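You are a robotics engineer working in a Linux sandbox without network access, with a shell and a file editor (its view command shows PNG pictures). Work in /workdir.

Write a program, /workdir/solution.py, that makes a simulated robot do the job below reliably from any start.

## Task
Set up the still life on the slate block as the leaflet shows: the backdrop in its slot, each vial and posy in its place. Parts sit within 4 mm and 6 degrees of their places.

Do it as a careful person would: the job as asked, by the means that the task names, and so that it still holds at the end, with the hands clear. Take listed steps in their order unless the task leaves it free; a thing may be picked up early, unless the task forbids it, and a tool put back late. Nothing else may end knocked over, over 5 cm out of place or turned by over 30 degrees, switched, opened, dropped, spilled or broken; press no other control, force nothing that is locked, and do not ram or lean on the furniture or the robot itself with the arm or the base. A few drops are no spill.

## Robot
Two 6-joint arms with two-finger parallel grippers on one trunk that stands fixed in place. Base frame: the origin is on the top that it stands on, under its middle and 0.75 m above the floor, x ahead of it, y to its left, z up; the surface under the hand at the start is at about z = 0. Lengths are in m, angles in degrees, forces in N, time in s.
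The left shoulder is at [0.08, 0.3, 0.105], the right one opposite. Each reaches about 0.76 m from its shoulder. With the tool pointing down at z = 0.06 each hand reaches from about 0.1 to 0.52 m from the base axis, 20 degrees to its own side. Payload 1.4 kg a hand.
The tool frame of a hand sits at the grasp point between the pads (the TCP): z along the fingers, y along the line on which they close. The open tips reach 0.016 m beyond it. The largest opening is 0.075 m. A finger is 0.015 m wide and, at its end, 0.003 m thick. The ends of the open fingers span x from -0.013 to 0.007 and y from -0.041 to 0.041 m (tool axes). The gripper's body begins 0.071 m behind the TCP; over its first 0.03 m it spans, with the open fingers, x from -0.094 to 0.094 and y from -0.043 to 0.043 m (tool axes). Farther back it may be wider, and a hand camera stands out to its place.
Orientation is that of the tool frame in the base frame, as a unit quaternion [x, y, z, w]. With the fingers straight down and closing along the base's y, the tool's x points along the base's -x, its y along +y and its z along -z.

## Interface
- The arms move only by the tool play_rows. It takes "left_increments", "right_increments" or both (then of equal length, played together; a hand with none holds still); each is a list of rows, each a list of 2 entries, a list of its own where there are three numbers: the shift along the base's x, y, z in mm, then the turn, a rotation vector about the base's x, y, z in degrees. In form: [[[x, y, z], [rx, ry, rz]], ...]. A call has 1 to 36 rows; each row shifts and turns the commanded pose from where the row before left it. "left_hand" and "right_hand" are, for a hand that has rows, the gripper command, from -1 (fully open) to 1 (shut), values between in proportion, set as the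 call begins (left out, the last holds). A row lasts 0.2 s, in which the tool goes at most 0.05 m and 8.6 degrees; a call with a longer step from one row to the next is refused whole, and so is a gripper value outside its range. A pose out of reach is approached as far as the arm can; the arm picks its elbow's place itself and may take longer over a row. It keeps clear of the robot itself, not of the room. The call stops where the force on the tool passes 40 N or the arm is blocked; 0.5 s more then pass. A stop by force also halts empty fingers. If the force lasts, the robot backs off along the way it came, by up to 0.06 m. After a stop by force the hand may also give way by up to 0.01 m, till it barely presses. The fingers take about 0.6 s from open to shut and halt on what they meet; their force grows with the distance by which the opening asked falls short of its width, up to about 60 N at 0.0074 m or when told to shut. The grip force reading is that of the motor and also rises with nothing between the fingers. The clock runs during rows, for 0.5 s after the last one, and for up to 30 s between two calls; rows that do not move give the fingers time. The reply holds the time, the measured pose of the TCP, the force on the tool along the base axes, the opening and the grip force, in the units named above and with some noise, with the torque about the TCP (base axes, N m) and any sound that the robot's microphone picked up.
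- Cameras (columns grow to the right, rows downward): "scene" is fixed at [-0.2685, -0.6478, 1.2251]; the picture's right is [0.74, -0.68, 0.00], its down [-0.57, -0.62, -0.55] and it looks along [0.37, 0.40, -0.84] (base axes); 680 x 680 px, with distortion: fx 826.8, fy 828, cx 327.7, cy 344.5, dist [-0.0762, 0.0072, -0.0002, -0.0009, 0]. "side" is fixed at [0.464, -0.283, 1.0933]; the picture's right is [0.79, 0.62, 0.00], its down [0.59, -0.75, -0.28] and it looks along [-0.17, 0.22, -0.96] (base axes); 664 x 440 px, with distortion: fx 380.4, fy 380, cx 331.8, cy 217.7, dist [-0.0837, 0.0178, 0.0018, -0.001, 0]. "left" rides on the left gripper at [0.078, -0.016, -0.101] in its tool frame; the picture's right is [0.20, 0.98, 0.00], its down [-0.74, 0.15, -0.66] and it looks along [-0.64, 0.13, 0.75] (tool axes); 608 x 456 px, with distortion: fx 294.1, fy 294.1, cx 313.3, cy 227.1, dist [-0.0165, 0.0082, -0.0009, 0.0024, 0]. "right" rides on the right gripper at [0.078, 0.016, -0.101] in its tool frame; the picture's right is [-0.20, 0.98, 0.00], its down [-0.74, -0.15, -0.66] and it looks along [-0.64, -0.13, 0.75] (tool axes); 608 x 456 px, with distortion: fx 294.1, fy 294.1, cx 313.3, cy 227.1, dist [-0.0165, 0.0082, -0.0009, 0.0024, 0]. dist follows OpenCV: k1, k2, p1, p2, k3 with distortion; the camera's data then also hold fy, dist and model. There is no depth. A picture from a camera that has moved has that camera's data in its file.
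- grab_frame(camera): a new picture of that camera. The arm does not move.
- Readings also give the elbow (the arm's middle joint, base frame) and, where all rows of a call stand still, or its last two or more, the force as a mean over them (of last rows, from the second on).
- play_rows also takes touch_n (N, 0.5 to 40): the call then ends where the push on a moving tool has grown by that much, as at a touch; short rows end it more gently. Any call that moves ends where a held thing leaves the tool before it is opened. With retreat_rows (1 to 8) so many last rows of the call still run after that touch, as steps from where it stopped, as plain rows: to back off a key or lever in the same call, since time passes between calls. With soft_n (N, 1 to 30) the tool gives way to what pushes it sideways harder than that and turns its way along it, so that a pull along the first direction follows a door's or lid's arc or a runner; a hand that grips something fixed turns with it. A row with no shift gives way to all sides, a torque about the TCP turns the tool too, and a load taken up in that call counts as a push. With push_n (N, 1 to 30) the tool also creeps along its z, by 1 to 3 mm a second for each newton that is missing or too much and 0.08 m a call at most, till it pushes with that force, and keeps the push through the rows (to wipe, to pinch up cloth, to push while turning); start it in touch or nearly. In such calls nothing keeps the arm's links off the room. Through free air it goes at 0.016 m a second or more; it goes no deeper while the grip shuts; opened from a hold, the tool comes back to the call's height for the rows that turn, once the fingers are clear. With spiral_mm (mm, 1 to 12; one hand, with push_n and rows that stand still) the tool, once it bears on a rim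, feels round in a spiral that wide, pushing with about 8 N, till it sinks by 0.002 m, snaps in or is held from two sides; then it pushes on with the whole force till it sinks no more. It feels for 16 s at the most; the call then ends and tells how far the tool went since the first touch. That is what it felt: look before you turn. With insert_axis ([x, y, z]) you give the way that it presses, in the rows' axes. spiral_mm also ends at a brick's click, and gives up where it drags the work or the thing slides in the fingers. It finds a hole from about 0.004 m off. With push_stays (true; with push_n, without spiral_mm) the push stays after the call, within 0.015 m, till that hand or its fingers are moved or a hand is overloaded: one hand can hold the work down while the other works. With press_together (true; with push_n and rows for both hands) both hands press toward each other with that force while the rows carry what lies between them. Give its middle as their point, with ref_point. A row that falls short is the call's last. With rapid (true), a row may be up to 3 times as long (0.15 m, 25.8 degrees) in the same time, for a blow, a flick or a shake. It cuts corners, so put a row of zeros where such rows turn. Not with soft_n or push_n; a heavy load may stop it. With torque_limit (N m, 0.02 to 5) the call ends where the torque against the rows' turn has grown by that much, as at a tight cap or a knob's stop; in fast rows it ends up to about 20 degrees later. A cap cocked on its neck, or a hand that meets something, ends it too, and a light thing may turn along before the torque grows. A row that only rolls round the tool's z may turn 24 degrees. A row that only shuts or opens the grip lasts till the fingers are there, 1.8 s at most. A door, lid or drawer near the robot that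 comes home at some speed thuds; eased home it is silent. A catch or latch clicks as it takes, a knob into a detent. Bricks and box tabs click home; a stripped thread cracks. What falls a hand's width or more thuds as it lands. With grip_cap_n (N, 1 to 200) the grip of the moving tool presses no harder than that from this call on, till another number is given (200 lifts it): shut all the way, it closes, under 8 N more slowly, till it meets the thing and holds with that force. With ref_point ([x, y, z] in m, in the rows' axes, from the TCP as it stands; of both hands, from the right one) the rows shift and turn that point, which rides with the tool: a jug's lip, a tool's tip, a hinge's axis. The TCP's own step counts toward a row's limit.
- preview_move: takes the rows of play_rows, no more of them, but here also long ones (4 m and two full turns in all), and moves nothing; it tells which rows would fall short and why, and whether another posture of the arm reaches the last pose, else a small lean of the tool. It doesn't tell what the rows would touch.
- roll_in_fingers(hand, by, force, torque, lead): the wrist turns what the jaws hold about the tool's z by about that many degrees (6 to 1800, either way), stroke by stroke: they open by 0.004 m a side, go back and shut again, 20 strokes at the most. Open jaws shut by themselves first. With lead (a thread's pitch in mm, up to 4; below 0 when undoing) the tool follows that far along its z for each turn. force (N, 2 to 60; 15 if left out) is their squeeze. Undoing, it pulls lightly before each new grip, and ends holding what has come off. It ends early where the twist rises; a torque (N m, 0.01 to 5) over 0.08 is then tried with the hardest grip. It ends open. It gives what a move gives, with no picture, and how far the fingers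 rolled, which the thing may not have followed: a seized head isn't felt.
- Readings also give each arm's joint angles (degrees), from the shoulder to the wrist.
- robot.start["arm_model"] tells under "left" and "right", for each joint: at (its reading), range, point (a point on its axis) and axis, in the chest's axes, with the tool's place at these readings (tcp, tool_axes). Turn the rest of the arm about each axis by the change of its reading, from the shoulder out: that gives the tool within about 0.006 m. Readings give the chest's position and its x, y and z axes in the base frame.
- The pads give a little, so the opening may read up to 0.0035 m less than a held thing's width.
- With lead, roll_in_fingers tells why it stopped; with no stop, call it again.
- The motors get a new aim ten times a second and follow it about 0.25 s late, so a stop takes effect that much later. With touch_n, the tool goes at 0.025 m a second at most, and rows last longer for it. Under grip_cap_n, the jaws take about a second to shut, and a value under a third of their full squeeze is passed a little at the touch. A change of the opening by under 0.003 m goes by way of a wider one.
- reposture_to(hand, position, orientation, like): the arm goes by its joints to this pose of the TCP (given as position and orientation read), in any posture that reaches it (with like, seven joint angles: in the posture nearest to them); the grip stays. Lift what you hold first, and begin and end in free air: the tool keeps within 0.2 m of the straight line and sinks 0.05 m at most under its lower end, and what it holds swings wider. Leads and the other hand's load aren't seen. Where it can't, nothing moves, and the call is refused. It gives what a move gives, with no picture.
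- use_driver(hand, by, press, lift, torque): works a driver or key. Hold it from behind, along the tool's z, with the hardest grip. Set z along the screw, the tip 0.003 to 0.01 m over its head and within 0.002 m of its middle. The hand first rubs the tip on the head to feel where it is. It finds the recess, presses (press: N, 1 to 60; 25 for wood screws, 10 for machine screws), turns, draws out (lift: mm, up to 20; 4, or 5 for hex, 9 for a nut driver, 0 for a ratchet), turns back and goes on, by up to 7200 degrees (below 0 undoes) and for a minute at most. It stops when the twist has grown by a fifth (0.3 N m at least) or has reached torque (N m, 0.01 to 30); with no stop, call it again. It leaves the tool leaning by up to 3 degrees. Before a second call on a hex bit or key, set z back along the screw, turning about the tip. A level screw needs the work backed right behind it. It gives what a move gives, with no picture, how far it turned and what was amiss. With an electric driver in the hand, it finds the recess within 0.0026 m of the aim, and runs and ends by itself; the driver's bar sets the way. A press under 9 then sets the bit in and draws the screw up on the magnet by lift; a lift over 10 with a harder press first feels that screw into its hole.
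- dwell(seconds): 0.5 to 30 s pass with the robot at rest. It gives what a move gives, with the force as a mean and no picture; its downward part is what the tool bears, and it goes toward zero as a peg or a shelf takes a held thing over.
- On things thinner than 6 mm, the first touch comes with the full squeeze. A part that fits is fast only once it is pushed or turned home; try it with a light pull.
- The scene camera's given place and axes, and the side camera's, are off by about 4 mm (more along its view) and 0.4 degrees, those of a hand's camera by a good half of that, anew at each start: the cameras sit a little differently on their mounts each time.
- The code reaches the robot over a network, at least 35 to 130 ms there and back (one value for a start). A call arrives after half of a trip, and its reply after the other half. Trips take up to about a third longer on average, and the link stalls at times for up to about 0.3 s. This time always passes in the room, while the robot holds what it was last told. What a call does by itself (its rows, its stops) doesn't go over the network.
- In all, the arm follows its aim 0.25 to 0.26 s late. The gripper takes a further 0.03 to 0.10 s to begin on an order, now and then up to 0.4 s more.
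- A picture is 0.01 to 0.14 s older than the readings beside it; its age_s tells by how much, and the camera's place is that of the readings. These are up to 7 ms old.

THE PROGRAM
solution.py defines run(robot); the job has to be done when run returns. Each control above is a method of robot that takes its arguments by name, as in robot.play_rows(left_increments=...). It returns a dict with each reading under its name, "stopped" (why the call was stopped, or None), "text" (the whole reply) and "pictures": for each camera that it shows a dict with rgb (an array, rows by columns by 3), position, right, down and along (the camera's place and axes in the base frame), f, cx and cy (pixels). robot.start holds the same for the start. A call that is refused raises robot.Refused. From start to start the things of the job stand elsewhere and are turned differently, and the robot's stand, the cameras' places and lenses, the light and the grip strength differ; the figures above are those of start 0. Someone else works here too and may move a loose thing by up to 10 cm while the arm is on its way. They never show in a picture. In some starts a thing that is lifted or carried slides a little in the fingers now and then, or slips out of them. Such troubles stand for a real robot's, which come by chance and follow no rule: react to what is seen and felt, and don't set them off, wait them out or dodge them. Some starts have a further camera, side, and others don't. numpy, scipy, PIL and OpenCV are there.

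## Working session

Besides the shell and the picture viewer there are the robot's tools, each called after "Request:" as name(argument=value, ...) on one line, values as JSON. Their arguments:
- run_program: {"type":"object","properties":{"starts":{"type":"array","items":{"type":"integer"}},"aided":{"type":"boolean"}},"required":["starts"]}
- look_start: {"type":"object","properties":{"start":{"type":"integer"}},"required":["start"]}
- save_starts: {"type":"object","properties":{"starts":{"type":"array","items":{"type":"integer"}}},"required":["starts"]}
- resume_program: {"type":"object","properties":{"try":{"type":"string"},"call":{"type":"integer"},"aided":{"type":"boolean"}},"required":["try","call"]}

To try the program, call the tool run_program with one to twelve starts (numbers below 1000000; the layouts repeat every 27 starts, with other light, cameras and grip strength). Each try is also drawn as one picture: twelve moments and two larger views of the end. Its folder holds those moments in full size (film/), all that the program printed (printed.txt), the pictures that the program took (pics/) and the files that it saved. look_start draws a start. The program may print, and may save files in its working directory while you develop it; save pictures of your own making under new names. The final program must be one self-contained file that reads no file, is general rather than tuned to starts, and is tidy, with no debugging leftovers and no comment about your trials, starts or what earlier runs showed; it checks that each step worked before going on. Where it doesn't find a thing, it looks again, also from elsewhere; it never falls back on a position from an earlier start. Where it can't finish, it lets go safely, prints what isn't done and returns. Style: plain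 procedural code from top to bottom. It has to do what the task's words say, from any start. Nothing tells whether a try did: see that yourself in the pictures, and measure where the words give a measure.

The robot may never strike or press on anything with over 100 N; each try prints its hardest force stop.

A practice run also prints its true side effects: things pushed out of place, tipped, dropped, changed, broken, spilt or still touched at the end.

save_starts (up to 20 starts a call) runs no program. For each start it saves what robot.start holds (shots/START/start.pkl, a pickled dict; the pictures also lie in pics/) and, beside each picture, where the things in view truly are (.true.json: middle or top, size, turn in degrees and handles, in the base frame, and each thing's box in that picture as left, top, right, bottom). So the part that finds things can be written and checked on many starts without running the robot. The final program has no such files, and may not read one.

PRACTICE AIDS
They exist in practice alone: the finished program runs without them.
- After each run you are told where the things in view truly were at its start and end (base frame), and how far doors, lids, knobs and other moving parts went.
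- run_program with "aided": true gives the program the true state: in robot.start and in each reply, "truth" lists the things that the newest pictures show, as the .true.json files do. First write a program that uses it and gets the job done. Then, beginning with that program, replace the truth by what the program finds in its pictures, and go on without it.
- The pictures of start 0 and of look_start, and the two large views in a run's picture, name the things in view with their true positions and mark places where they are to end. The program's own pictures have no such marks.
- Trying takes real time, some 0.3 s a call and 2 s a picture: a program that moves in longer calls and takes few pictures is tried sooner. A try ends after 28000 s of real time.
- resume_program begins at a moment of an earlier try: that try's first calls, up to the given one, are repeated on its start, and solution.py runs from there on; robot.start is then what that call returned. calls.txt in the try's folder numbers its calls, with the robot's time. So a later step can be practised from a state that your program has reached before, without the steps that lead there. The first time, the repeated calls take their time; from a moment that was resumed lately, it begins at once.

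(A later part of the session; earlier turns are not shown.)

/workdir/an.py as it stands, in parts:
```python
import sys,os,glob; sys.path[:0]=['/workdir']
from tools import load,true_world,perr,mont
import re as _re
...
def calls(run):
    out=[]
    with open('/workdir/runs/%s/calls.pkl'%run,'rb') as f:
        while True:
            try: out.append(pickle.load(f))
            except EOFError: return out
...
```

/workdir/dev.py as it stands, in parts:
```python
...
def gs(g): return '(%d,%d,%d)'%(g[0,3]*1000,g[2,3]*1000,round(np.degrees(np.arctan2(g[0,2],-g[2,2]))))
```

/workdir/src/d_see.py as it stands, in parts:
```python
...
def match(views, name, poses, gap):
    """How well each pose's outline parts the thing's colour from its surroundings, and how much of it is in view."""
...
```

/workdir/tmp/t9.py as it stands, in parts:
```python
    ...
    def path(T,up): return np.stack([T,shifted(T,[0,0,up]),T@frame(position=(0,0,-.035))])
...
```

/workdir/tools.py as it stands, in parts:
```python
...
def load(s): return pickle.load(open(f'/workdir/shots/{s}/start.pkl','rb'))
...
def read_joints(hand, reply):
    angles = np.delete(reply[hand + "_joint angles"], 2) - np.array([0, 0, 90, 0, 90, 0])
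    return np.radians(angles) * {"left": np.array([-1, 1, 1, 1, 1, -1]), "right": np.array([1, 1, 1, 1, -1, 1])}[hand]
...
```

```bash
cd /workdir && python tmp/ins.py 013 2>&1 | cut -c1-150; for s in 11 14; do echo == $s; cut -c1-230 runs/013_start$s/dev.txt | grep -v -e 'glide miss' -e 'settle miss' | head -26; done
```

```text
start0 board 76 7 est [-1.6 13.5 31.1] true-est [ 0.3  0.9 -0.1] tilt 8.0 8 F [0.0, -0.9, -0.3] 0.0021
start0 blue 212 3 est [-1.5 -2.9 27.9] true-est [2.6 0.5 1.1] tilt 0.5 2 F [0.9, 0.0, 0.1] 0.0188
start0 orange 263 4 est [ 0.9 -0.3 27. ] true-est [ 0.1 -0.5  1. ] tilt 0.7 5 F [1.5, -1.4, -0.1] 0.0188
start0 green 167 6 est [-0.4  1.5 26.3] true-est [5.4 2.  0.7] tilt 5.7 9 F [0.7, 0.0, -0.7] 0.0188
start0 pink 307 4 est [ 5.5  2.2 60.7] true-est [ 1.1 -1.2 -1.7] tilt 2.6 3 F [2.2, -1.3, 1.1] 0.0065
start10 board 75 6 est [-3.7 13.1 33.7] true-est [ 0.2 -0.   0.3] tilt 7.6 8 F [-0.6, 0.3, -1.7] 0.0022
start10 blue 182 5 est [ 2.2 -1.6 25.1] true-est [ 0.3  0.3 -0.1] tilt 5.7 6 F [-0.1, 0.5, -1.0] 0.0189
start10 orange 227 3 est [ 0.3  0.2 25.8] true-est [-0.   0.6  0.2] tilt 0.3 2 F [0.8, -1.5, -0.4] 0.0182
start11 board 89 6 est [ -4.2 -15.3  27.7] true-est [0.2 0.3 0.3] tilt 6.7 7 F [0.8, 0.2, 0.3] 0.0021
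start11 blue 230 7 est [ 0.3 -5.9 26.5] true-est [-0.3  0.9 -0.5] tilt 11.4 11 F [0.1, -1.6, -0.3] 0.0185
start11 orange 319 8 est [ 3.7  5.9 27.7] true-est [0.5 0.2 0.3] tilt 11.6 12 F [-1.3, -1.1, -2.1] 0.0178
start11 green 275 8 est [-4.5  1.  27.7] true-est [-0.5 -2.   0.3] tilt 11.7 12 F [0.2, 0.1, -0.8] 0.0182
start13 board 75 6 est [  5.3 -17.6  26.9] true-est [0.4 1.8 0.1] tilt 7.3 7 F [-0.5, 0.4, -1.6] 0.002
start13 blue 158 4 est [ 1.2  0.4 29.3] true-est [-1.3 -0.4 -6.3] tilt 0.3 0 F [-2.3, 2.7, -1.9] 0.0183
start13 orange 202 8 est [ 4.4 -7.3 23.5] true-est [-0.3  2.2 -0.5] tilt 11.1 11 F [0.8, -1.9, 0.2] 0.0191
start13 green 250 5 est [ 0.4  3.1 26.7] true-est [-1.3 -1.5  1.3] tilt 5.3 5 F [-0.6, -0.2, -1.1] 0.0183
start14 board 104 4 est [-1.3 -6.3 29.6] true-est [ 0.2 -0.   0.4] tilt 4.8 5 F [-0.5, -2.2, -3.2] 0.0021
start14 blue 227 5 est [-0.   2.3 28.4] true-est [-1.9 -0.4  0.6] tilt 5.9 5 F [-1.3, 3.8, -1.6] 0.019
start14 orange 270 6 est [ 1.8 -8.3 25.4] true-est [-0.2 -2.8  0.6] tilt 11.4 7 F [0.2, -0.7, 0.3] 0.0187
start14 green 322 8 est [ 5.2  1.  28.5] true-est [0.1 0.2 1.5] tilt 11.8 12 F [0.4, 0.3, -0.1] 0.019
start2 board 72 6 est [ 4.1 11.7 29.9] true-est [-3.2  0.2  1.1] tilt 7.9 7 F [0.4, 4.6, -3.9] 0.0021
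start4 board 89 4 est [ 5.6  4.7 33.3] true-est [-0.8  0.1 -0.3] tilt 4.1 4 F [0.4, -0.2, -0.6] 0.0021
start4 blue 165 6 est [-3.2 -7.2 26. ] true-est [-0.2 -0.4  2. ] tilt 11.6 8 F [-0.6, -0.3, 0.4] 0.0186
start4 orange 268 4 est [ 0.3  1.6 28.5] true-est [1.9 2.3 0.5] tilt 0.5 5 F [-0.8, 0.0, -0.2] 0.018
start4 green 224 8 est [-3.1  1.2 26.6] true-est [0.6 1.1 0.4] tilt 11.6 12 F [2.3, 0.7, -0.6] 0.0186
start4 pink 312 3 est [-1.8 -3.2 62.8] true-est [ 4.8  4.4 -1.8] tilt 3.6 3 F [1.9, 0.1, 0.3] 0.0084
start6 board 89 4 est [ 3.7  7.2 33.3] true-est [-0.7  0.5 -1.3] tilt 4.3 4 F [0.5, 0.1, -0.1] 0.0021
start6 blue 173 3 est [-1.1 -0.1 25.5] true-est [0.4 0.6 0.5] tilt 0.5 1 F [-0.4, 0.0, -1.4] 0.0182
start6 orange 262 9 est [ 7.8  4.6 29.7] true-est [-2.  -1.7  2.3] tilt 11.3 14 F [0.3, -0.5, -1.3] 0.0189
start6 green 218 8 est [-2.5  2.8 29.2] true-est [ 0.3 -0.9  0.8] tilt 11.8 11 F [1.0, -1.0, -0.9] 0.019
start9 board 95 5 est [ 5.8  5.8 29.9] true-est [-0.1 -1.4  0.1] tilt 3.8 4 F [-1.0, 0.0, -0.1] 0.002
start9 blue 194 6 est [-2.4  3.4 24.7] true-est [-0.1 -0.2  0.3] tilt 5.9 7 F [0.6, 0.3, -1.1] 0.0182
start9 orange 238 5 est [-4.7  3.2 29.5] true-est [0.4 1.5 0.5] tilt 5.7 6 F [-1.6, 2.8, -0.6] 0.0188
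start9 green 285 5 est [ 0.3 -0.8 28.8] true-est [0.8 0.8 0.2] tilt 5.4 5 F [0.7, 1.6, 0.0] 0.0185
== 11
[60 171s cpu36] saved cal MB 220
[60 171s cpu37] PLAN board 0.014 right (0,210,70) None
[63 182s cpu37] board verdict 1 change [-0.1 -0.2 -0.  -0.  -0.  -0. ] away miss [ 0.1 -1.  -0.  -0.   0.1 -0.3]
[67 192s cpu37]   width 0.0021 60.2 miss [ 0.2 -0.3  3.   0.1 -0.1  0.1]
[73 204s cpu38] board verdict 1 change [-0.4 -1.5  2.2  0.5  0.1 -0.1] away miss [ 2.8  0.7 -2.9 -0.4 -0.4  0.1]
[78 217s cpu38]   width 0.0021 60.2 miss [ 0.3  0.4 -0.9 -0.1  0.3  0.3]
[88 239s cpu39]   measured [{'board': 1, 'block': 1}, {'board': 1, 'block': 0}, {'board': 1, 'block': 0}] in tool [ 1.89 -0.23 -0.52  0.07 -0.25  0.05] sd [0.61 0.8  1.29 0.17 0.09 0.1 ]
[88 239s cpu39] saved board MB 268
[95 262s cpu39] T board 0 -1 -1 4 7 1.0 0.6 [0.6 1. ] [-5.  -1.5  4.2] [-4.   0.8 -2.7] [-1.5  0.3 -9.3] [-9.7 -2.9  0. ] [-10.4  -4.6   3.9]
[105 292s cpu40] T board 0 1 1 4 2 2.0 1.2 [-1.2  0.2] [-2.2  2.8 11.7] [-2.1  2.4 10.1] [-2.1  3.7  9.6] [-0.3 -2.  -8.3] [5.1 1.  3. ]
[115 322s cpu40] T board 0 -1 1 4 7 2.0 2.4 [1.4 1.8] [-4.7 -0.9  2.7] [-5.4  0.4  0.6] [-6.2  0.5  0.3] [-11.2  -2.3   0.9] [-8.3  1.1 -0. ]
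[124 349s cpu40] T board 0 -1 -1 4 7 1.0 0.6 [1. 0.] [-5.4  0.8  3.1] [-5.   0.9  0.7] [-5.9  1.   0.8] [ -6.5 -10.3   1.1] [-9.7 -5.1  5. ]
[131 369s cpu40] T board 0 -1 1 4 2 2.0 2.4 [-0.5  1.5] [-3.3  1.9  4.6] [-5.8  2.4  1.3] [ 0.6 12.4 -7.8] [-0.2 13.4 -7.5] [ 1.3 11.1 -6.9]
[139 391s cpu40] T board 0 1 -1 4 2 2.0 1.2 [-0.7 -0.1] [-5.5 -0.6  5.2] [-12.9   0.6 -10.6] [-12.9   0.6 -10.6] [-4.5  1.9 -7.7] [ 6.5 -1.4  3.6]
[148 418s cpu40] T board 0 1 1 4 2 1.0 0.6 [-1.1 -0.8] [-5.9 -0.9  5.5] [-7.5 -1.1 -3. ] [-10.3   0.1  -9.4] [-0.2 -2.6 -7.3] [6.1 1.1 2.8]
[157 444s cpu40] T board 0 -1 -1 4 2 1.0 1.2 [-0.  0.] [-4.2  1.   4.1] [-5.   0.   0.8] [-5.8  1.6  0.8] [-3.8 -4.7  1. ] [-11.9  -4.2   5. ]
[164 462s cpu40] T board 0 1 -1 4 2 2.0 1.2 [0. 0.] [-5.2 -0.6  5. ] [ -9.8   1.4 -10.1] [ -9.8   1.4 -10.1] [-1.9  1.4 -7.3] [ 6.3 -1.4  2.7]
[173 489s cpu40] T board 0 -1 1 4 7 2.0 2.4 [0. 0.] [-4.4 -1.3  5.2] [-7.  -0.   0.6] [-6.2  1.7  0.5] [-7.  -0.5  0.9] [-10.3   1.3   5.4]
[181 513s cpu40] T board 0 -1 -1 4 2 2.0 2.4 [ 0. -0.] [-4.5  0.5  4.3] [-5.1  0.9  0.3] [-5.9  0.1  0.2] [-3.8 -2.8  1.2] [-6.4 -0.3 -0.1]
[190 540s cpu40] T board 0 1 1 4 7 1.0 0.6 [0. 0.] [-3.8  0.6  3.8] [-4.1 -0.   2.6] [-5.1  1.8  1.6] [-2.7 -2.5 -8.3] [5.1 1.2 2.2]
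[199 564s cpu40] T board 0 1 1 4 2 1.0 1.2 [ 0. -0.] [-6.2 -1.4  2.7] [-7.9 -1.5 -6.1] [-7.9 -1.5 -6.1] [ 3.1 -1.6 -4.2] [8.1 0.6 3.8]
[206 582s cpu40] T board 0 1 -1 4 2 1.0 0.6 [-0.  0.] [-5.5  0.8  4.6] [-9.   1.  -6.8] [-9.   1.  -6.8] [-0.3  0.7 -3.9] [ 6.2 -1.1  2.7]
[208 586s cpu40]   deep [ 6.5 -0.  24.1  1.1 -1.8 -0.3]
[212 592s cpu41] saved afterboard MB 268
[212 592s cpu42] PLAN blue 0.019 left (-2,62,-45) None
[216 603s cpu42] blue verdict 1 change [ 0.1  0.1 -0.  -0.  -0.   0. ] away miss [ 1.7 -0.9  0.3  0.1 -0.7 -0.2]
== 14
[60 161s cpu35] saved cal MB 220
[60 161s cpu36] PLAN board 0.014 right (-30,210,80) None
[63 173s cpu36] board verdict 1 change [ 0.1 -0.1 -0.   0.   0.   0. ] away miss [-0.2 -0.9 -1.9 -0.3  0.3 -0.4]
[68 186s cpu36]   width 0.0021 55.2 miss [ 0.4  0.1  0.9  0.1 -0.  -0.1]
[74 199s cpu37] board verdict 1 change [ 0.6 -1.8 -8.1 -0.9  0.1 -0.1] away miss [-0.5  0.6  9.   0.9 -0.3  0.5]
[79 213s cpu37]   width 0.0021 54.9 miss [-0.3 -0.2  0.2  0.1  0.  -0.2]
[88 233s cpu39] board verdict 1 change [ 1.4 -3.7 -2.4  0.4  0.4  0.2] away miss [ 1.1  4.   2.8 -0.4 -0.6 -0.4]
[93 246s cpu39]   width 0.0021 55.3 miss [-0.5 -0.4 -0.3  0.   0.1 -0. ]
[103 269s cpu41]   measured [{'board': 1, 'block': 1}, {'board': 0, 'block': 0}, {'board': 1, 'block': 1}] in tool [-3.35  0.25 -0.04 -0.03  0.44  0.14] sd [0.98 0.83 0.83 0.19 0.09 0.25]
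[103 269s cpu41] saved board MB 278
[110 291s cpu41] T board 1 1 1 4 2 1.0 1.2 [-1.1  1.7] [-6.4 -0.1  4. ] [-9.   0.8 -0.7] [-8.4  2.4 -0.8] [-1.7 -0.5 -9.6] [ 0.5 -0.6 -9.6]
[118 315s cpu41] T board 0 -1 -1 4 7 2.0 1.2 [-0.2  0.5] [-3.7 -0.9  4.7] [-2.  -0.5 -0.5] [-2.1 -0.7 -0.6] [-6.2 -0.8 -1.3] [-11.5  -0.8  -6.1]
[126 339s cpu41] T board 0 1 1 4 2 1.0 0.6 [-0.6 -0.9] [-6.2 -1.4  5.6] [-6.4 -1.   2.2] [-4.8 -0.2  2.5] [10.9 -3.7  2.6] [14.3 -4.   3.8]
[133 359s cpu41] T board 0 1 1 4 7 2.0 1.2 [-1.   1.1] [-6.7  1.6  3.9] [-7.2  3.   2. ] [-6.4  3.1  1.8] [ 2.8 -0.6 -5.5] [ 9.3 -0.5 -4.6]
[140 380s cpu41] T board 0 1 1 4 7 2.0 2.4 [-0.2  0.7] [-4.5  0.7  5.6] [-6.2  1.3  1.9] [-4.9  3.1  1.7] [ 0.  -1.2 -7.9] [ 8.7 -1.  -6. ]
[147 400s cpu41] T board 0 1 1 4 2 1.0 0.6 [-0.1 -0.4] [-6.   0.3  4.6] [-8.3 -1.4 -2.3] [-13.6  -0.4  -7.1] [ 3.  -1.6 -7. ] [ 9.  -0.7 -5.7]
[153 415s cpu41] T board 0 1 1 4 2 2.0 1.2 [0.9 1.9] [-4.  -0.4  4.7] [-11.9   0.4  -6.2] [-11.9   0.4  -6.2] [ 1.8 -0.1 -8.9] [ 8.8 -0.6 -6. ]
[160 435s cpu41] T board 0 1 1 4 7 2.0 1.2 [ 0. -0.] [-5.  -1.2  5.3] [-6.4 -0.3  1.3] [-5.   1.5  1.4] [10.7 -4.1  2.6] [15.  -4.2  3.5]
[167 455s cpu41] T board 0 1 1 4 2 1.0 0.6 [-0. -0.] [-5.2 -1.3  4. ] [-10.2  -0.3  -3.6] [-13.4   0.1  -7. ] [ 1.2 -1.3 -7.9] [ 8.8 -0.1 -4.6]
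[174 476s cpu41] T board 0 1 -1 4 7 1.0 1.2 [0. 0.] [-4.7  1.4  5. ] [-9.9 -0.6 -3.7] [-11.1   0.3  -6.1] [ 0.7 -1.3 -8.9] [ 9.3 -0.4 -4.4]
[182 500s cpu41] T board 0 -1 -1 4 7 1.0 0.6 [-0.  0.] [-5.2 -0.8  4.9] [-2.7 -1.6  0.1] [-2.9 -2.4 -3. ] [-1.4 -5.1 -4. ] [-6.  -3.9 -6. ]
[189 520s cpu41] T board 0 1 1 4 2 1.0 0.6 [-0.  0.] [-4.7  1.1  5.1] [-4.7  1.6  2.6] [-4.2  1.4  2.7] [ 1.2  0.3 -7.5] [ 6.6 -0.5 -0.7]
[197 544s cpu41] T board 0 1 1 4 7 2.0 2.4 [0. 0.] [-5.2  0.4  4.8] [-5.6  2.5  2.5] [-5.   3.3  2.2] [ 1.4 -1.5 -6.3] [ 6.6 -1.3 -1.7]
[204 564s cpu42] T board 0 -1 1 4 2 1.0 0.6 [-0.  0.] [-4.  -0.5  5.8] [-0.3 -1.  -2.1] [-0.6 -1.3 -3.4] [-1.2  0.7 -4.4] [-4.9  0.4 -7.7]
[206 568s cpu42]   deep [ 6.7 -0.4 10.  -0.1 -1.7 -0. ]
[210 573s cpu42] saved afterboard MB 278
```

```bash
cd /workdir && python tmp/ins.py 013_start11 board 20 2>&1 | cut -c1-150;  python tmp/ins.py 013_start14 board 24 2>&1 | cut -c1-150; cat > tmp/q.py <<'E'
exec(open('/workdir/an.py').read())
for d in sorted(glob.glob('/workdir/runs/013*')):
    job,a,b,c=pickle.load(open(glob.glob(d+'/job_*_board.pkl')[0],'rb')); h=job['todo'][0]; print(d[-7:],h,gs(job['held'][h][1]),np.degrees(job['q'][h]).round(0))
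E
python tmp/q.py
```

```text
start11 board 89 6 est [ -4.2 -15.3  27.7] true-est [0.2 0.3 0.3] tilt 6.7 7 F [0.8, 0.2, 0.3] 0.0021
start11 board 90 13 est [ -4.6 -15.4  26.8] true-est [0.6 0.4 0.2] tilt 7.0 7 F [0.3, -0.5, -0.6] 0.0021
start11 board 91 13 est [ -2.6 -12.   31.4] true-est [ 0.6 -1.   0.6] tilt 7.9 8 F [0.2, -0.2, 0.2] 0.0021
start11 board 92 8 est [ -3.2 -13.7  24.2] true-est [0.2 0.7 0.8] tilt 7.5 7 F [1.9, 0.0, 1.0] 0.0021
start11 board 93 24 est [ -4.6 -12.2  17. ] true-est [0.6 1.2 0. ] tilt 7.0 7 F [-1.3, -0.2, -1.2] 0.0021
start11 board 94 11 est [-0.9  0.5 29.9] true-est [-3.1 -1.5 -6.9] tilt 5.4 1 F [1.7, -2.5, 1.2] 0.0021
start11 board 95 15 est [ 4.8  0.4 30.3] true-est [-5.8  1.6 -6.3] tilt 3.1 2 F [-1.0, 1.6, -0.2] 0.0021
start11 board 96 5 est [ 1.   2.1 34.2] true-est [-6.   0.9 -7.2] tilt 0.9 4 F [-1.6, 0.0, -1.7] 0.0021
start11 board 97 5 est [ 5.   8.2 38.3] true-est [-6.  -0.2 -6.3] tilt 3.0 7 F [-2.3, 1.8, -3.2] 0.0021
start11 board 98 13 est [ 4.2  6.5 38.8] true-est [-6.2  0.5 -6.8] tilt 3.4 8 F [0.6, 0.0, 0.1] 0.0021
start11 board 99 13 est [ 4.2  6.1 38.7] true-est [-6.2  0.9 -6.7] tilt 3.3 7 F [0.4, -0.1, 0.6] 0.0021
start11 board 100 13 est [ 4.5  5.2 38.9] true-est [-6.5  1.8 -6.9] tilt 3.5 8 F [1.6, -0.1, 1.1] 0.0021
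start11 board 101 13 est [ 4.   5.4 38.5] true-est [-6.   0.6 -6.5] tilt 3.3 7 F [-0.9, 0.1, -2.1] 0.0021
start11 board 102 8 est [ 3.7  5.3 36.6] true-est [-5.7  1.7 -4.6] tilt 3.2 7 F [2.4, 0.8, 6.9] 0.0021
start11 board 103 24 est [ 3.7  6.2 36.1] true-est [-5.7  0.8 -5.1] tilt 3.2 7 F [1.2, -0.5, 4.1] 0.0021
start11 board 104 11 est [ 7.7 -1.3 19.8] true-est [-6.7  1.3 -5.8] tilt 4.1 8 F [-1.4, 2.2, -2.0] 0.0021
start11 board 105 15 est [ 3.3  0.1 23.5] true-est [-4.3 -1.1 -6.5] tilt 1.2 3 F [1.3, -0.4, 5.3] 0.0021
start11 board 106 4 est [-0.4  0.7 25.9] true-est [-5.6 -0.7 -6.9] tilt 0.7 5 F [-1.4, 1.0, -2.1] 0.0021
start11 board 107 6 est [-4.9 14.5 26.8] true-est [-6.1 -0.5 -7.8] tilt 8.0 8 F [-0.5, 0.7, -0.5] 0.0021
start11 board 108 13 est [-4.5 15.3 26.9] true-est [-4.5 -1.3 -7.9] tilt 8.2 8 F [-0.1, -0.7, 0.2] 0.0021
start14 board 104 4 est [-1.3 -6.3 29.6] true-est [ 0.2 -0.   0.4] tilt 4.8 5 F [-0.5, -2.2, -3.2] 0.0021
start14 board 105 13 est [-1.9 -6.9 32.2] true-est [-0.3 -0.  -0.2] tilt 4.6 5 F [0.2, -0.8, -1.9] 0.0021
start14 board 106 13 est [-1.6 -4.5 32.1] true-est [-0.  -0.6 -0.1] tilt 4.6 5 F [0.6, 0.1, -1.9] 0.0021
start14 board 107 8 est [ 0.6 -4.9 27.7] true-est [0.  0.2 0.3] tilt 4.7 5 F [0.5, 0.3, 3.1] 0.0021
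start14 board 108 24 est [ 0.7 -6.1 27.1] true-est [-0.1  1.3 -0.1] tilt 4.3 4 F [0.3, 0.0, 1.1] 0.0021
start14 board 109 11 est [-7.  -0.4 19. ] true-est [-0.3  0.5  0. ] tilt 4.4 4 F [-0.9, -0.3, -3.4] 0.0021
start14 board 110 15 est [ 0.  -0.3 12. ] true-est [-0.1 -0.1 -0. ] tilt 0.3 0 F [0.5, 1.4, 1.6] 0.0021
start14 board 111 6 est [ 0.1  1.2 30.1] true-est [ 0.2 -0.6 -0.1] tilt 0.3 0 F [0.1, 0.4, -2.6] 0.0021
start14 board 112 6 est [ 3.6 14.9 33.1] true-est [ 0.3 -0.7 -0.1] tilt 7.8 8 F [0.0, 1.5, 0.1] 0.0021
start14 board 113 13 est [ 3.7 15.2 32. ] true-est [-0.4  0.2 -0. ] tilt 7.7 8 F [0.4, 1.5, -0.9] 0.0021
start14 board 114 13 est [ 3.8 12.7 31.8] true-est [-0.2  0.6  0.2] tilt 7.9 8 F [0.1, -0.6, -0.1] 0.0021
start14 board 115 8 est [ 5.8 12.8 26.9] true-est [-0.3 -0.2  0.1] tilt 7.8 8 F [-0.1, 0.5, 3.7] 0.0021
start14 board 116 24 est [ 5.6 13.  26.7] true-est [0.2 0.5 0.3] tilt 7.9 8 F [0.1, -1.6, 3.7] 0.0021
start14 board 117 11 est [ 5.1 -1.9 29.1] true-est [ 0.5 -0.4 -1.1] tilt 5.7 4 F [1.3, 1.0, 2.1] 0.0021
start14 board 118 15 est [-6.4 -0.8 19.9] true-est [ 5.1 -0.2  2.1] tilt 2.6 0 F [-0.8, -0.3, 5.4] 0.0021
start14 board 119 5 est [-0.4 -2.3 30.8] true-est [5.1 0.3 0.2] tilt 0.4 3 F [-0.5, 0.3, -1.3] 0.0021
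start14 board 120 5 est [-3.4 -5.2 32. ] true-est [ 4.6 -0.8  1. ] tilt 4.4 7 F [-0.1, -1.4, -1.9] 0.0021
start14 board 121 13 est [-2.5 -4.4 32.1] true-est [ 5.3 -0.1  0.9] tilt 4.4 7 F [-0.1, -0.2, -2.7] 0.0021
start14 board 122 13 est [-1.8 -2.4 33.7] true-est [ 5.2 -0.2  1.3] tilt 4.5 7 F [-0.4, 0.9, -0.1] 0.0021
start14 board 123 8 est [-0.8 -2.7 29.8] true-est [4.2 0.1 1.2] tilt 4.1 7 F [-0.3, 0.3, 2.3] 0.0021
start14 board 124 24 est [-1.4 -3.4 29.3] true-est [4.9 0.9 0.7] tilt 3.7 6 F [-1.0, 0.7, 3.2] 0.0021
start14 board 125 11 est [-14.6   2.5  27.5] true-est [ 4.8 -0.5  1.5] tilt 1.9 5 F [-2.3, -0.5, 2.0] 0.0021
start14 board 126 15 est [-9.   2.7 21.2] true-est [ 4.6 -0.5  0.8] tilt 2.9 1 F [-0.5, -0.3, 5.9] 0.0021
start14 board 127 5 est [-0.4  0.7 31.1] true-est [5.2 0.5 0.9] tilt 0.2 3 F [-0.2, -0.8, -1.7] 0.0021
_start0 right (-81,103,61) [-23. -27.  42.  57.  57. -68.]
start10 right (-80,142,50) [ -3.   8.  -0.  72.  49. -76.]
start11 left (-79,210,70) [-40.  12.  -2.  21. -46.  21.]
start13 left (0,190,50) [-72.  12. -11.  40.  -7.   4.]
start14 right (-2,207,40) [ 15. -33.  14.  71.   2.  -3.]
_start2 left (7,190,37) [-80.  31. -45.  66.   9. -13.]
_start4 right (-79,169,70) [ 24. -52.  49.  27.  31. -12.]
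_start6 right (-79,170,74) [-41. -39.  38.  68.  67. -64.]
_start9 right (-78,212,61) [-37. -43.  26.  67.  47. -40.]
```

```bash
cd /workdir && cat tmp/slip.py; python tmp/slip.py 013 2>&1 | cut -c1-170 | head -70; tail -22 runs/013_start10/dev.txt | cut -c1-200 | head -12
```

```text
# true centre of the held part in the tool frame over time
exec(open('/workdir/an.py').read())
from tools import NAMES
for r in sorted(glob.glob('/workdir/runs/%s*'%sys.argv[1])):
    fs=sorted(glob.glob(r+'/job_*.pkl'))
    if not fs: continue
    job,a,b,c=pickle.load(open(fs[-1],'rb')); STAND.update(a); JOINT_OFFSET.update(b); last={}; line=r[-7:]; shut={}; pos={}
    for k,kind,kw,o in calls(os.path.basename(r)):
        if kind!='play_rows': continue
        take_readings(job,o); T={NAMES.get(t['name']):np.array(t['centre']) for t in o.get('truth') or [] if t['centre'][1]<.6}; held=set()
        for h in HANDS:
            if h+'_hand' in kw:
                shut[h]=kw[h+'_hand']>.99
                if h in last: held.add(last.pop(h)[0])
            if shut.get(h):
                tool=tool_of(job,h)
                if h not in last:
                    n=min((n for n in THINGS[1:] if n in T),key=lambda n:np.linalg.norm(T[n]-tool[:3,3])-(.1 if n=='board' and o[h+'_width']<.003 else 0)); last[h]=[n,apply(inverse(tool),T[n])]; line+='\n   %s %s@%d'%(h[0],n,k)
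                n,p=last[h]; held.add(n)
                if n in T:
                    q=apply(inverse(tool),T[n])
                    if np.linalg.norm(q-p)>(.0022 if len(kw.get(h+'_increments',[]))<9 or np.linalg.norm(T[n]-pos[n])<.03 else .009): line+=' | %d %s w%.1f'%(k,(tool[:3,:3]@(q-p)*1000).round().astype(int),o[h+'_width']*1000)
                    last[h][1]=q
        for n in T:
            if n and n in pos and n not in held and np.linalg.norm(T[n]-pos[n])>.006 and n!='holder': line+='\n   MOVED %s @%d %s'%(n,k,((T[n]-pos[n])*1000).round().astype(int))
        pos.update(T)
    print(line)
_start0
   r board@68 | 112 [-1  3  0] w2.1 | 134 [ 0 -2  1] w2.1 | 141 [-1  2  0] w2.1
   r green@158 | 161 [9 1 6] w18.8 | 162 [11  1  7] w18.8 | 170 [ 1 -2  0] w18.6 | 177 [ 0 -2  1] w18.6 | 189 [ 0 -3  0] w18.6
   r blue@203 | 206 [6 7 4] w18.8 | 207 [9 0 7] w18.8 | 230 [ 0 -1  2] w18.6 | 240 [ 0 -3  1] w18.6
   r orange@254 | 257 [10  5 -7] w18.8 | 258 [ 8 -3 11] w18.8 | 284 [-2  0  0] w18.8
   MOVED board @287 [-7  4  0]
   r pink@298 | 301 [ 8 -9 -2] w6.5 | 302 [ 6 -7 -3] w6.5 | 309 [-1  2  0] w6.5 | 310 [ 0 -2  0] w6.5
   r teal@326
start10
   r board@67 | 79 [ 1 -2 -1] w2.2 | 80 [ 0  2 -1] w2.2 | 86 [ 0  2 -1] w2.2 | 93 [-1  3  0] w2.2 | 101 [ 1 -3  1] w2.2 | 108 [ 1 -2  1] w2.2 | 115 [ 1 -2 -1] w2.2 | 116 
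   r blue@172 | 191 [ 2 -1  1] w18.9 | 192 [-2  1 -1] w18.9 | 204 [ 1 -3  1] w18.9
   r orange@218 | 236 [1 2 2] w18.2 | 237 [-2  1 -1] w18.2 | 248 [ 1 -3  0] w18.2 | 249 [-2  4  0] w18.2
   l green@274
start11
   r board@67
   l board@78 | 94 [-3  4 -7] w2.1 | 95 [3 2 0] w2.1 | 105 [-3 -2  0] w2.1 | 114 [-2 -1  0] w2.1 | 115 [2 2 0] w2.1 | 124 [2 2 0] w2.1 | 131 [3 3 1] w2.1 | 132 [-2 -1  0]
   l blue@220 | 234 [-2 -1  0] w18.5 | 246 [2 2 0] w18.2
   r green@266 | 278 [ 0 -2  0] w18.2 | 279 [1 3 0] w18.2 | 296 [ 1 -1  2] w18.2 | 297 [-2  3 -1] w18.2
   r orange@310 | 323 [ 2 -3  0] w17.8 | 336 [-1  2 -1] w17.8
   r yellow@354
start13
   l board@67 | 95 [2 1 0] w2.0 | 96 [-3  0  0] w2.0 | 103 [3 0 1] w2.0 | 133 [3 0 1] w2.0 | 134 [-2  0 -1] w2.0
   l blue@150 | 179 [-3 -1 -1] w18.3 | 180 [3 1 0] w18.3
   l orange@194 | 202 [-2 -1 -1] w19.1 | 208 [-3 -2  0] w19.1 | 209 [3 2 0] w19.1 | 213 [-2  0  1] w19.1 | 220 [-2  1 -1] w19.1 | 221 [3 1 1] w19.1 | 226 [-4 -1  0] w19.1
   l green@242 | 254 [-2  0  0] w18.3 | 256 [2 1 0] w18.3 | 265 [2 1 0] w18.3 | 266 [-2 -1  0] w18.3
   r yellow@285
start14
   r board@68
   l board@79
   r board@93 | 118 [-4 -2  3] w2.1 | 182 [-1 -1  4] w2.1 | 183 [ 0  0 -2] w2.1 | 199 [ 1 -1 -2] w2.1 | 204 [-1 -2  3] w2.1 | 206 [-9 -2  1] w2.1
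   l blue@219 | 243 [ 2  2 -2] w19.0 | 248 [ 1  2 -1] w19.0 | 249 [-2 -1  0] w19.0
   l orange@262 | 274 [-3 -1 -1] w18.7 | 280 [ 4  2 -1] w18.7 | 286 [ 4  2 -1] w18.5 | 292 [ 3  2 -1] w18.2 | 299 [3 2 0] w18.2 | 300 [-3 -2  0] w18.2
   r green@314
   r yellow@358
_start2
   l board@65 | 79 [-3 -1  0] w2.1 | 94 [4 0 0] w2.1 | 95 [-3  0  2] w2.1 | 102 [-3 -1  1] w2.1 | 112 [ 1  1 -3] w2.1 | 113 [ 1 -1  3] w2.1 | 117 [-3  0  0] w2.1 | 123 [-
   MOVED board @178 [ 98  56 -86]
   MOVED board @183 [-3 -3  6]
   MOVED board @186 [ 1 -1  7]
   MOVED board @188 [7 5 0]
   l board@189
   MOVED blue @189 [-35  30 -27]
_start4
   l board@66
   r board@77 | 96 [ 1 -1  2] w2.1 | 99 [-1  0 -3] w2.1 | 100 [ 0 -1  3] w2.1 | 104 [0 1 2] w2.1 | 105 [0 0 2] w2.1 | 106 [ 0 -1 -4] w2.1 | 107 [-1  2  0] w2.1 | 120 [-1 
   r blue@156
   r green@200
   r green@216 | 233 [-1  3  0] w18.6 | 240 [-2  1  0] w18.6 | 246 [-2  2  0] w18.3
   r orange@259 | 291 [ 1 -3  0] w18.0
   r pink@304 | 312 [ 2 -2  0] w8.4
   r teal@331
_start6
   l board@67
   r board@77 | 96 [-1  2  0] w2.1 | 103 [-1  3  0] w2.1 | 111 [-1  2  1] w2.1 | 118 [0 2 1] w2.1 | 125 [-1  2  1] w2.1 | 132 [0 2 1] w2.1 | 151 [-1  3  2] w2.1
   r blue@164 | 176 [1 2 1] w18.2
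   r green@209 | 222 [-2  2  0] w18.9 | 228 [-2  2  0] w18.9 | 240 [-1  2  1] w18.9
   r orange@253 | 271 [ 2 -2  0] w18.9 | 284 [0 3 0] w18.9
   r pink@297
_start9
   l board@71
   r board@83 | 90 [-7 -2 -6] w2.0 | 99 [ 1 -2 -1] w2.0 | 101 [ 0 -2  0] w2.0 | 103 [0 3 1] w2.0 | 110 [1 3 2] w2.0 | 111 [ 0 -2 -1] w2.0 | 113 [ 0 -2  1] w2.0 | 120 [ 0 
   r blue@184 | 203 [ 2 -1  0] w18.2 | 204 [-2  3 -1] w18.2 | 210 [ 2 -1  1] w18.2 | 211 [-2  1 -1] w18.2
   l orange@230 | 241 [-2 -1  0] w18.8 | 243 [-2 -1  0] w18.8 | 244 [3 2 0] w18.8 | 260 [-2 -1  0] w18.8 | 262 [ 5  3 -1] w18.8 | 263 [-6 -3  1] w18.8
   r green@277 | 280 [-4  8  0] w18.5
   r yellow@321
[250 699s cpu45]   deep [-1.3 -1.1  1.1 -0.6  0.4 -0.1]
[254 704s cpu46] saved afterorange MB 220
[254 704s cpu46] PLAN green 0.01 left (-2,46,-45) None
[261 713s cpu47] green verdict 1 change [ 0. -0.  0.  0. -0.  0.] away miss [-272.7  -57.1  473.8  -37.2 -131.2   14. ]
[268 731s cpu47]   glide miss [-47.8   1.7 114.5  -4.1 -24.2   3.9]
[272 744s cpu47]   settle miss [-45.7  -2.7 118.3  -7.1 -27.2   2.2]
[274 746s cpu47]   width 0.0 40.8 miss [-46.4  -2.7 118.4  -7.  -27.2   2.1]
[274 746s cpu47] TROUBLE st):
  File "solution.py", line 1728, in run
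    if name not in job['done']: bring(job,name)
                                ~~~~~^^^^^^^^^^
  File "solution.py", line 1610, in bring
```

```bash
cd /workdir && cat tmp/c.py; python tmp/c.py 013_start10 254 270 | cut -c1-260; python - <<'E'
exec(open('/workdir/an.py').read())
for k,kind,kw,o in calls('013_start10'):
    if k in (257,258,259,260): print(k,o['text'][:700].split('truth')[0],'\n')
E
```

```text
exec(open('/workdir/an.py').read())
C=calls(sys.argv[1])
for n,k,kw,o in C:
    if int(sys.argv[2])<=n<=int(sys.argv[3]) and k=='play_rows':
        h='left' if 'left_increments' in kw else 'right'
        print(n,h[0],len(kw[h+'_increments']),{a:b for a,b in kw.items() if 'incr' not in a},o['clock'],np.array(o[h+'_position'])*1000,'F',np.array(o[h+'_contact_force']),'T',np.array(o[h+'_ft_torque']),o[h+'_width'],o[h+'_grasp_force'],[l for l in o['text'].split('\n') if l[:4] not in('left','righ','ches','cloc','trut')])
255 r 11 {} 707.1 [ 275.3 -299.3  299.8] F [ 0.5  1.6 -1.3] T [ 0.02 -0.02 -0.01] 0.0342 0.1 []
256 l 1 {'left_hand': -0.1200000000000001} 708.0 [ 40.1 -88.5 385.8] F [-0.5 -0.5 -0.3] T [-0.05  0.03 -0.04] 0.0422 0.1 []
257 l 20 {} 710.4 [-101.5 -160.3  632.2] F [ 0.1  4.2 -3.1] T [0.03 0.01 0.05] 0.0422 0.0 []
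258 l 20 {} 713.2 [ -33.8 -113.   567.9] F [ 2.4  2.1 -2.6] T [-0.05 -0.04 -0.06] 0.0422 0.1 ['the left wrist leant on something, up to 12 N']
262 l 17 {} 715.0 [ -32.9 -112.4  567. ] F [ 3.1  1.3 -3.3] T [-0.03 -0.03 -0.02] 0.0422 0.1 []
263 l 13 {} 715.7 [ -32.9 -112.4  567.1] F [ 2.6  1.2 -2.7] T [-0.06 -0.02 -0.03] 0.0422 0.1 []
264 l 13 {} 716.5 [ -32.9 -112.4  567.2] F [ 2.1  2.5 -2.1] T [-0.06  0.01 -0.06] 0.0422 0.1 []
265 l 13 {} 717.2 [ -32.9 -112.4  567.2] F [ 2.5  2.1 -1.2] T [-0.05 -0.02 -0.07] 0.0422 0.1 []
266 l 30 {} 718.0 [ -32.9 -112.4  567.3] F [ 2.8  2.3 -2.4] T [-0.02 -0.01 -0.07] 0.0422 0.1 []
267 l 30 {} 724.7 [  63.1 -106.   344.1] F [-0.9 -1.5  1.3] T [-0.02 -0.06  0.02] 0.0422 0.0 []
268 l 29 {} 731.0 [155.9 -86.7 170. ] F [ 1.6 -1.3  0.9] T [ 0.04  0.   -0.02] 0.0422 0.1 []
269 l 13 {} 734.2 [153.4 -87.2 170.5] F [0.9 0.2 1.3] T [0.03 0.   0.  ] 0.0422 0.0 []
270 l 13 {} 737.3 [158.1 -92.  176.3] F [ 0.8 -0.5  0.5] T [-0.01  0.01  0.  ] 0.0422 0.0 []
257 clock: 710.4
left_position: [-0.1015, -0.1603, 0.6322]
left_orientation: [-0.364, -0.056, 0.778, -0.509]
left_contact_force: [0.1, 4.2, -3.1]
left_ft_torque: [0.03, 0.01, 0.05]
left_width: 0.0422
left_grasp_force: 0.0
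left_joint angles: [100.9, 15.6, 0.0, 59.8, -38.5, 65.6, 4.4]
left_elbow: [0.0429, 0.211, 0.359]
left hand out of reach, approached as far as the arm can: row 9 (row 9: the arm would meet the robot's body; short by 0.038 m and 7.0 degrees)
right_position: [0.2753, -0.2994, 0.2999]
right_orientation: [0.006, 0.905, 0.013, 0.426]
right_contact_force: [0.1, 1.0, 0.2]
right_ft_torque: [-0.02, -0.03, -0.06]
right_width: 0.0342
right_grasp_force: 0.1
right_joint angles: [-1.8, -35.1, 

258 clock: 713.2
left_position: [-0.0338, -0.113, 0.5679]
left_orientation: [-0.013, -0.51, 0.675, -0.533]
left_contact_force: [2.4, 2.1, -2.6]
left_ft_torque: [-0.05, -0.04, -0.06]
left_width: 0.0422
left_grasp_force: 0.1
left_joint angles: [121.5, 2.4, 0.0, 82.2, -50.5, 144.7, 0.0]
left_elbow: [0.0441, 0.273, 0.3691]
left hand out of reach, approached as far as the arm can: row 11 (row 11: the arm would meet the robot's body; short by 0.008 m and 6.0 degrees)
right_position: [0.2754, -0.2994, 0.2999]
right_orientation: [0.006, 0.905, 0.013, 0.426]
right_contact_force: [-1.0, 1.3, 0.4]
right_ft_torque: [0.04, 0.01, -0.02]
right_width: 0.0342
right_grasp_force: 0.1
right_joint angles: [-1.8, -35 

259 taken 

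260 taken 
```

```bash
cd /workdir && cat > tmp/msg.py <<'E'
exec(open('/workdir/an.py').read())
for d in sorted(sum((glob.glob('/workdir/runs/%s*'%a) for a in sys.argv[1:]),[])):
    if not os.path.exists(d+'/calls.pkl'): continue
    n=0
    for k,kind,kw,o in calls(os.path.basename(d)):
        if kind!='play_rows': continue
        L=[l for l in o['text'].split('\n') if not _re.match(r'(left|right)_|chest|clock|truth',l) and l.strip()]
        h='left' if 'left_increments' in kw else 'right'
        if L:
            n+=1
            if n<6: print(d[14:],k,h[0],np.array(o[h+'_position']),np.degrees(read_joints(h,o)).round(),' | '.join(L).replace('hand out of reach, approached as far as the arm can','OOR')[:170])
    if n>5: print('  ...',n)
E
sed -i 's/from tools import load,true_world,perr,mont/from tools import load,true_world,perr,mont,read_joints,NAMES/' an.py; python tmp/msg.py 012 013
```

```text
012_start0 1 l [0.27 0.3  0.31] [ -0. -25.  -5.  81.  -0.  -0.] left joints allow a turn about the tool's z of: [130.0, -130.0]
012_start0 2 r [ 0.27 -0.3   0.31] [  1. -25.  -5.  80.   0.   0.] right joints allow a turn about the tool's z of: [130.0, -130.0]
012_start0 3 l [0.27 0.3  0.31] [ -1. -25.  -5.  80.   0.  -0.] left joints allow a turn about the tool's z of: [130.0, -130.0]
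012_start0 4 l [0.11 0.05 0.34] [-70. -25.  -5.  79.   1. -98.] left joints allow a turn about the tool's z of: [240.0, -10.0]
012_start0 8 l [0.24 0.13 0.34] [-34. -26.  -4.  80.   0. -97.] left joints allow a turn about the tool's z of: [240.0, -10.0]
  ... 28
012_start1 1 l [0.27 0.3  0.31] [ -1. -25.  -6.  81.   0.  -0.] left joints allow a turn about the tool's z of: [130.0, -130.0]
012_start1 2 r [ 0.27 -0.3   0.31] [  1. -25.  -5.  80.  -0.   0.] right joints allow a turn about the tool's z of: [130.0, -130.0]
012_start1 3 l [0.27 0.3  0.31] [ -1. -25.  -6.  81.   0.  -0.] left joints allow a turn about the tool's z of: [130.0, -130.0]
012_start1 4 l [0.11 0.05 0.34] [-69. -26.  -5.  80.  -0. -97.] left joints allow a turn about the tool's z of: [240.0, -10.0]
012_start1 8 l [0.24 0.12 0.33] [-34. -25.  -4.  80.   0. -97.] left joints allow a turn about the tool's z of: [240.0, -10.0]
  ... 154
012_start10 1 l [0.27 0.3  0.31] [ -0. -25.  -5.  80.  -0.   0.] left joints allow a turn about the tool's z of: [130.0, -130.0]
012_start10 2 r [ 0.27 -0.3   0.31] [  0. -25.  -5.  80.   0.  -0.] right joints allow a turn about the tool's z of: [130.0, -130.0]
012_start10 3 l [0.27 0.3  0.31] [ -0. -25.  -5.  80.  -0.   0.] left joints allow a turn about the tool's z of: [130.0, -130.0]
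012_start10 4 l [0.11 0.05 0.34] [-69. -26.  -5.  80.  -0. -97.] left joints allow a turn about the tool's z of: [240.0, -10.0]
012_start10 8 l [0.24 0.12 0.33] [-35. -25.  -4.  80.   1. -98.] left joints allow a turn about the tool's z of: [240.0, -10.0]
  ... 57
012_start12 1 l [0.26 0.26 0.31] [-11. -25.  -5.  81.  -0.  -0.] left joints allow a turn about the tool's z of: [130.0, -130.0]
012_start12 2 r [ 0.27 -0.3   0.31] [  1. -25.  -5.  80.  -0.   0.] right joints allow a turn about the tool's z of: [130.0, -130.0]
012_start12 3 l [0.27 0.26 0.31] [-11. -25.  -5.  81.  -0.  -0.] left joints allow a turn about the tool's z of: [130.0, -130.0]
012_start12 4 l [0.11 0.05 0.34] [-69. -25.  -5.  80.   0. -97.] left joints allow a turn about the tool's z of: [240.0, -10.0]
012_start12 8 l [0.24 0.13 0.33] [-34. -25.  -4.  80.   0. -97.] left joints allow a turn about the tool's z of: [240.0, -10.0]
  ... 155
012_start3 1 l [0.27 0.26 0.31] [-11. -25.  -5.  80.  -0.  -0.] left joints allow a turn about the tool's z of: [130.0, -130.0]
012_start3 2 r [ 0.19 -0.47  0.31] [-53. -25.  -5.  80.   0.  -1.] right joints allow a turn about the tool's z of: [130.0, -130.0]
012_start3 3 l [0.27 0.26 0.31] [-11. -25.  -5.  80.  -0.  -0.] left joints allow a turn about the tool's z of: [130.0, -130.0]
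012_start3 4 l [0.11 0.05 0.34] [-69. -25.  -5.  80.  -0. -97.] left joints allow a turn about the tool's z of: [240.0, -10.0]
012_start3 8 l [0.24 0.12 0.34] [-34. -25.  -5.  80.  -0. -97.] left joints allow a turn about the tool's z of: [240.0, -10.0]
  ... 26
012_start5 1 l [0.26 0.26 0.31] [-12. -26.  -5.  80.   1.  -0.] left joints allow a turn about the tool's z of: [130.0, -130.0] | the left forearm leant on something, up to 8 N
012_start5 2 r [ 0.21 -0.45  0.31] [-44. -26.  -5.  80.  -0.  -0.] right joints allow a turn about the tool's z of: [130.0, -130.0]
012_start5 3 l [0.26 0.26 0.31] [-12. -25.  -5.  80.   0.  -0.] left joints allow a turn about the tool's z of: [130.0, -130.0]
012_start5 4 l [0.11 0.05 0.34] [-69. -24.  -5.  79.   0. -97.] left joints allow a turn about the tool's z of: [240.0, -10.0]
012_start5 8 l [0.24 0.12 0.34] [-35. -25.  -5.  80.   0. -97.] left joints allow a turn about the tool's z of: [240.0, -10.0]
  ... 145
012_start7 1 l [0.26 0.26 0.31] [-11. -25.  -5.  81.  -0.  -0.] left joints allow a turn about the tool's z of: [130.0, -130.0]
012_start7 2 r [ 0.27 -0.3   0.31] [  0. -25.  -5.  80.   0.   0.] right joints allow a turn about the tool's z of: [130.0, -130.0]
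012_start7 3 l [0.26 0.26 0.31] [-11. -25.  -5.  81.  -0.  -0.] left joints allow a turn about the tool's z of: [130.0, -130.0]
012_start7 4 l [0.11 0.05 0.34] [-69. -25.  -5.  80.   0. -97.] left joints allow a turn about the tool's z of: [240.0, -10.0]
012_start7 8 l [0.24 0.12 0.34] [-34. -25.  -5.  80.  -0. -97.] left joints allow a turn about the tool's z of: [240.0, -20.0]
  ... 153
012_start8 1 l [0.27 0.3  0.31] [ -1. -25.  -5.  81.   0.  -0.] left joints allow a turn about the tool's z of: [130.0, -130.0]
012_start8 2 r [ 0.21 -0.44  0.31] [-42. -25.  -5.  81.  -0.  -0.] right joints allow a turn about the tool's z of: [130.0, -130.0]
012_start8 3 l [0.27 0.3  0.31] [ -1. -25.  -5.  81.   0.  -0.] left joints allow a turn about the tool's z of: [130.0, -130.0]
012_start8 4 l [0.11 0.05 0.34] [-68. -25.  -5.  80.  -0. -97.] left joints allow a turn about the tool's z of: [240.0, -10.0]
012_start8 8 l [0.24 0.12 0.34] [-34. -25.  -5.  80.   0. -97.] left joints allow a turn about the tool's z of: [240.0, -10.0]
  ... 167
013_start0 1 l [0.27 0.3  0.31] [ -1. -25.  -6.  80.   0.  -0.] left joints allow a turn about the tool's z of: [130.0, -130.0]
013_start0 2 r [ 0.27 -0.3   0.31] [  1. -25.  -5.  80.  -0.   0.] right joints allow a turn about the tool's z of: [130.0, -130.0]
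013_start0 3 l [0.27 0.3  0.31] [ -1. -25.  -5.  80.   0.  -0.] left joints allow a turn about the tool's z of: [130.0, -130.0]
013_start0 4 l [0.11 0.05 0.34] [-70. -25.  -5.  79.   1. -98.] left joints allow a turn about the tool's z of: [240.0, -10.0]
013_start0 8 l [0.24 0.12 0.34] [-34. -25.  -5.  80.  -0. -97.] left joints allow a turn about the tool's z of: [240.0, -10.0]
  ... 268
013_start10 1 l [0.27 0.3  0.31] [ -0. -25.  -5.  80.  -0.   0.] left joints allow a turn about the tool's z of: [130.0, -130.0]
013_start10 2 r [ 0.27 -0.3   0.31] [  0. -25.  -5.  80.   0.  -0.] right joints allow a turn about the tool's z of: [130.0, -130.0]
013_start10 3 l [0.27 0.3  0.31] [  0. -25.  -5.  80.  -0.   0.] left joints allow a turn about the tool's z of: [130.0, -130.0]
013_start10 4 l [0.11 0.05 0.34] [-69. -25.  -5.  79.   0. -97.] left joints allow a turn about the tool's z of: [240.0, -10.0]
013_start10 8 l [0.24 0.12 0.34] [-35. -25.  -4.  80.   1. -98.] left joints allow a turn about the tool's z of: [240.0, -10.0]
  ... 228
013_start11 1 l [0.27 0.3  0.31] [ -1. -25.  -5.  80.   0.  -0.] left joints allow a turn about the tool's z of: [130.0, -130.0]
013_start11 2 r [ 0.22 -0.44  0.31] [-41. -25.  -5.  80.   0.  -0.] right joints allow a turn about the tool's z of: [130.0, -130.0]
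013_start11 3 l [0.27 0.3  0.31] [ -1. -25.  -5.  80.   0.  -0.] left joints allow a turn about the tool's z of: [130.0, -130.0]
013_start11 4 l [0.11 0.05 0.34] [-68. -25.  -5.  80.  -0. -97.] left joints allow a turn about the tool's z of: [240.0, -10.0]
013_start11 8 l [0.24 0.12 0.34] [-34. -25.  -4.  80.   0. -97.] left joints allow a turn about the tool's z of: [240.0, -10.0]
  ... 303
013_start13 1 l [0.27 0.3  0.31] [  0. -25.  -5.  80.   0.  -0.] left joints allow a turn about the tool's z of: [130.0, -130.0]
013_start13 2 r [ 0.27 -0.3   0.31] [  1. -25.  -6.  80.   0.  -0.] right joints allow a turn about the tool's z of: [130.0, -130.0]
013_start13 3 l [0.27 0.3  0.31] [ -0. -25.  -5.  80.   0.  -0.] left joints allow a turn about the tool's z of: [130.0, -130.0]
013_start13 4 l [0.11 0.05 0.34] [-69. -26.  -4.  79.   0. -98.] left joints allow a turn about the tool's z of: [240.0, -10.0]
013_start13 8 l [0.24 0.12 0.34] [-34. -25.  -5.  80.   0. -98.] left joints allow a turn about the tool's z of: [240.0, -10.0]
  ... 234
013_start14 1 l [0.27 0.3  0.31] [ -1. -25.  -5.  80.   0.  -0.] left joints allow a turn about the tool's z of: [130.0, -130.0]
013_start14 2 r [ 0.27 -0.3   0.31] [  0. -25.  -5.  80.   0.  -0.] right joints allow a turn about the tool's z of: [130.0, -130.0]
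013_start14 3 l [0.27 0.3  0.31] [ -1. -25.  -5.  80.   0.  -0.] left joints allow a turn about the tool's z of: [130.0, -130.0]
013_start14 4 l [0.11 0.05 0.34] [-69. -25.  -5.  80.  -0. -97.] left joints allow a turn about the tool's z of: [240.0, -10.0]
013_start14 8 l [0.24 0.12 0.34] [-34. -25.  -5.  80.   0. -98.] left joints allow a turn about the tool's z of: [240.0, -10.0]
  ... 305
013_start2 1 l [0.27 0.26 0.31] [-12. -25.  -5.  80.   0.  -0.] left joints allow a turn about the tool's z of: [130.0, -130.0]
013_start2 2 r [ 0.19 -0.46  0.31] [-50. -25.  -5.  80.  -0.  -0.] right joints allow a turn about the tool's z of: [130.0, -130.0]
013_start2 3 l [0.27 0.26 0.31] [-12. -25.  -5.  80.   0.  -0.] left joints allow a turn about the tool's z of: [130.0, -130.0]
013_start2 4 l [0.11 0.05 0.34] [-69. -25.  -5.  79.   0. -97.] left joints allow a turn about the tool's z of: [240.0, -10.0]
013_start2 8 l [0.24 0.12 0.34] [-34. -25.  -4.  80.   0. -98.] left joints allow a turn about the tool's z of: [240.0, -10.0]
  ... 156
013_start4 1 l [0.27 0.26 0.31] [-12. -25.  -5.  80.  -0.   0.] left joints allow a turn about the tool's z of: [130.0, -130.0]
013_start4 2 r [ 0.27 -0.3   0.3 ] [  0. -25.  -4.  80.  -0.  -0.] right joints allow a turn about the tool's z of: [130.0, -130.0]
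013_start4 3 l [0.27 0.26 0.31] [-12. -25.  -5.  80.  -0.   0.] left joints allow a turn about the tool's z of: [130.0, -130.0]
013_start4 4 l [0.11 0.05 0.34] [-68. -25.  -5.  80.   0. -97.] left joints allow a turn about the tool's z of: [240.0, -10.0]
013_start4 8 l [0.24 0.12 0.34] [-35. -25.  -5.  80.   1. -98.] left joints allow a turn about the tool's z of: [240.0, -10.0]
  ... 269
013_start6 1 l [0.27 0.3  0.31] [ -1. -25.  -5.  80.   0.  -0.] left joints allow a turn about the tool's z of: [130.0, -130.0]
013_start6 2 r [ 0.27 -0.3   0.31] [  0. -25.  -5.  80.  -0.   0.] right joints allow a turn about the tool's z of: [130.0, -130.0]
013_start6 3 l [0.27 0.3  0.31] [ -1. -25.  -5.  80.   0.  -0.] left joints allow a turn about the tool's z of: [130.0, -130.0]
013_start6 4 l [0.11 0.05 0.34] [-69. -25.  -5.  80.   0. -97.] left joints allow a turn about the tool's z of: [240.0, -10.0]
013_start6 8 l [0.24 0.12 0.34] [-34. -25.  -5.  80.   0. -97.] left joints allow a turn about the tool's z of: [240.0, -10.0]
  ... 246
013_start9 1 l [0.27 0.3  0.31] [ -0. -25.  -5.  80.  -0.   0.] left joints allow a turn about the tool's z of: [130.0, -130.0]
013_start9 2 r [ 0.27 -0.3   0.31] [  0. -25.  -5.  80.   0.  -0.] right joints allow a turn about the tool's z of: [130.0, -130.0]
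013_start9 3 l [0.27 0.3  0.31] [ -0. -25.  -5.  80.  -0.   0.] left joints allow a turn about the tool's z of: [130.0, -130.0]
013_start9 4 l [0.11 0.05 0.34] [-69. -25.  -4.  80.   0. -97.] left joints allow a turn about the tool's z of: [240.0, -10.0]
013_start9 8 l [0.24 0.12 0.34] [-34. -25.  -5.  80.   0. -98.] left joints allow a turn about the tool's z of: [240.0, -20.0]
  ... 270
```

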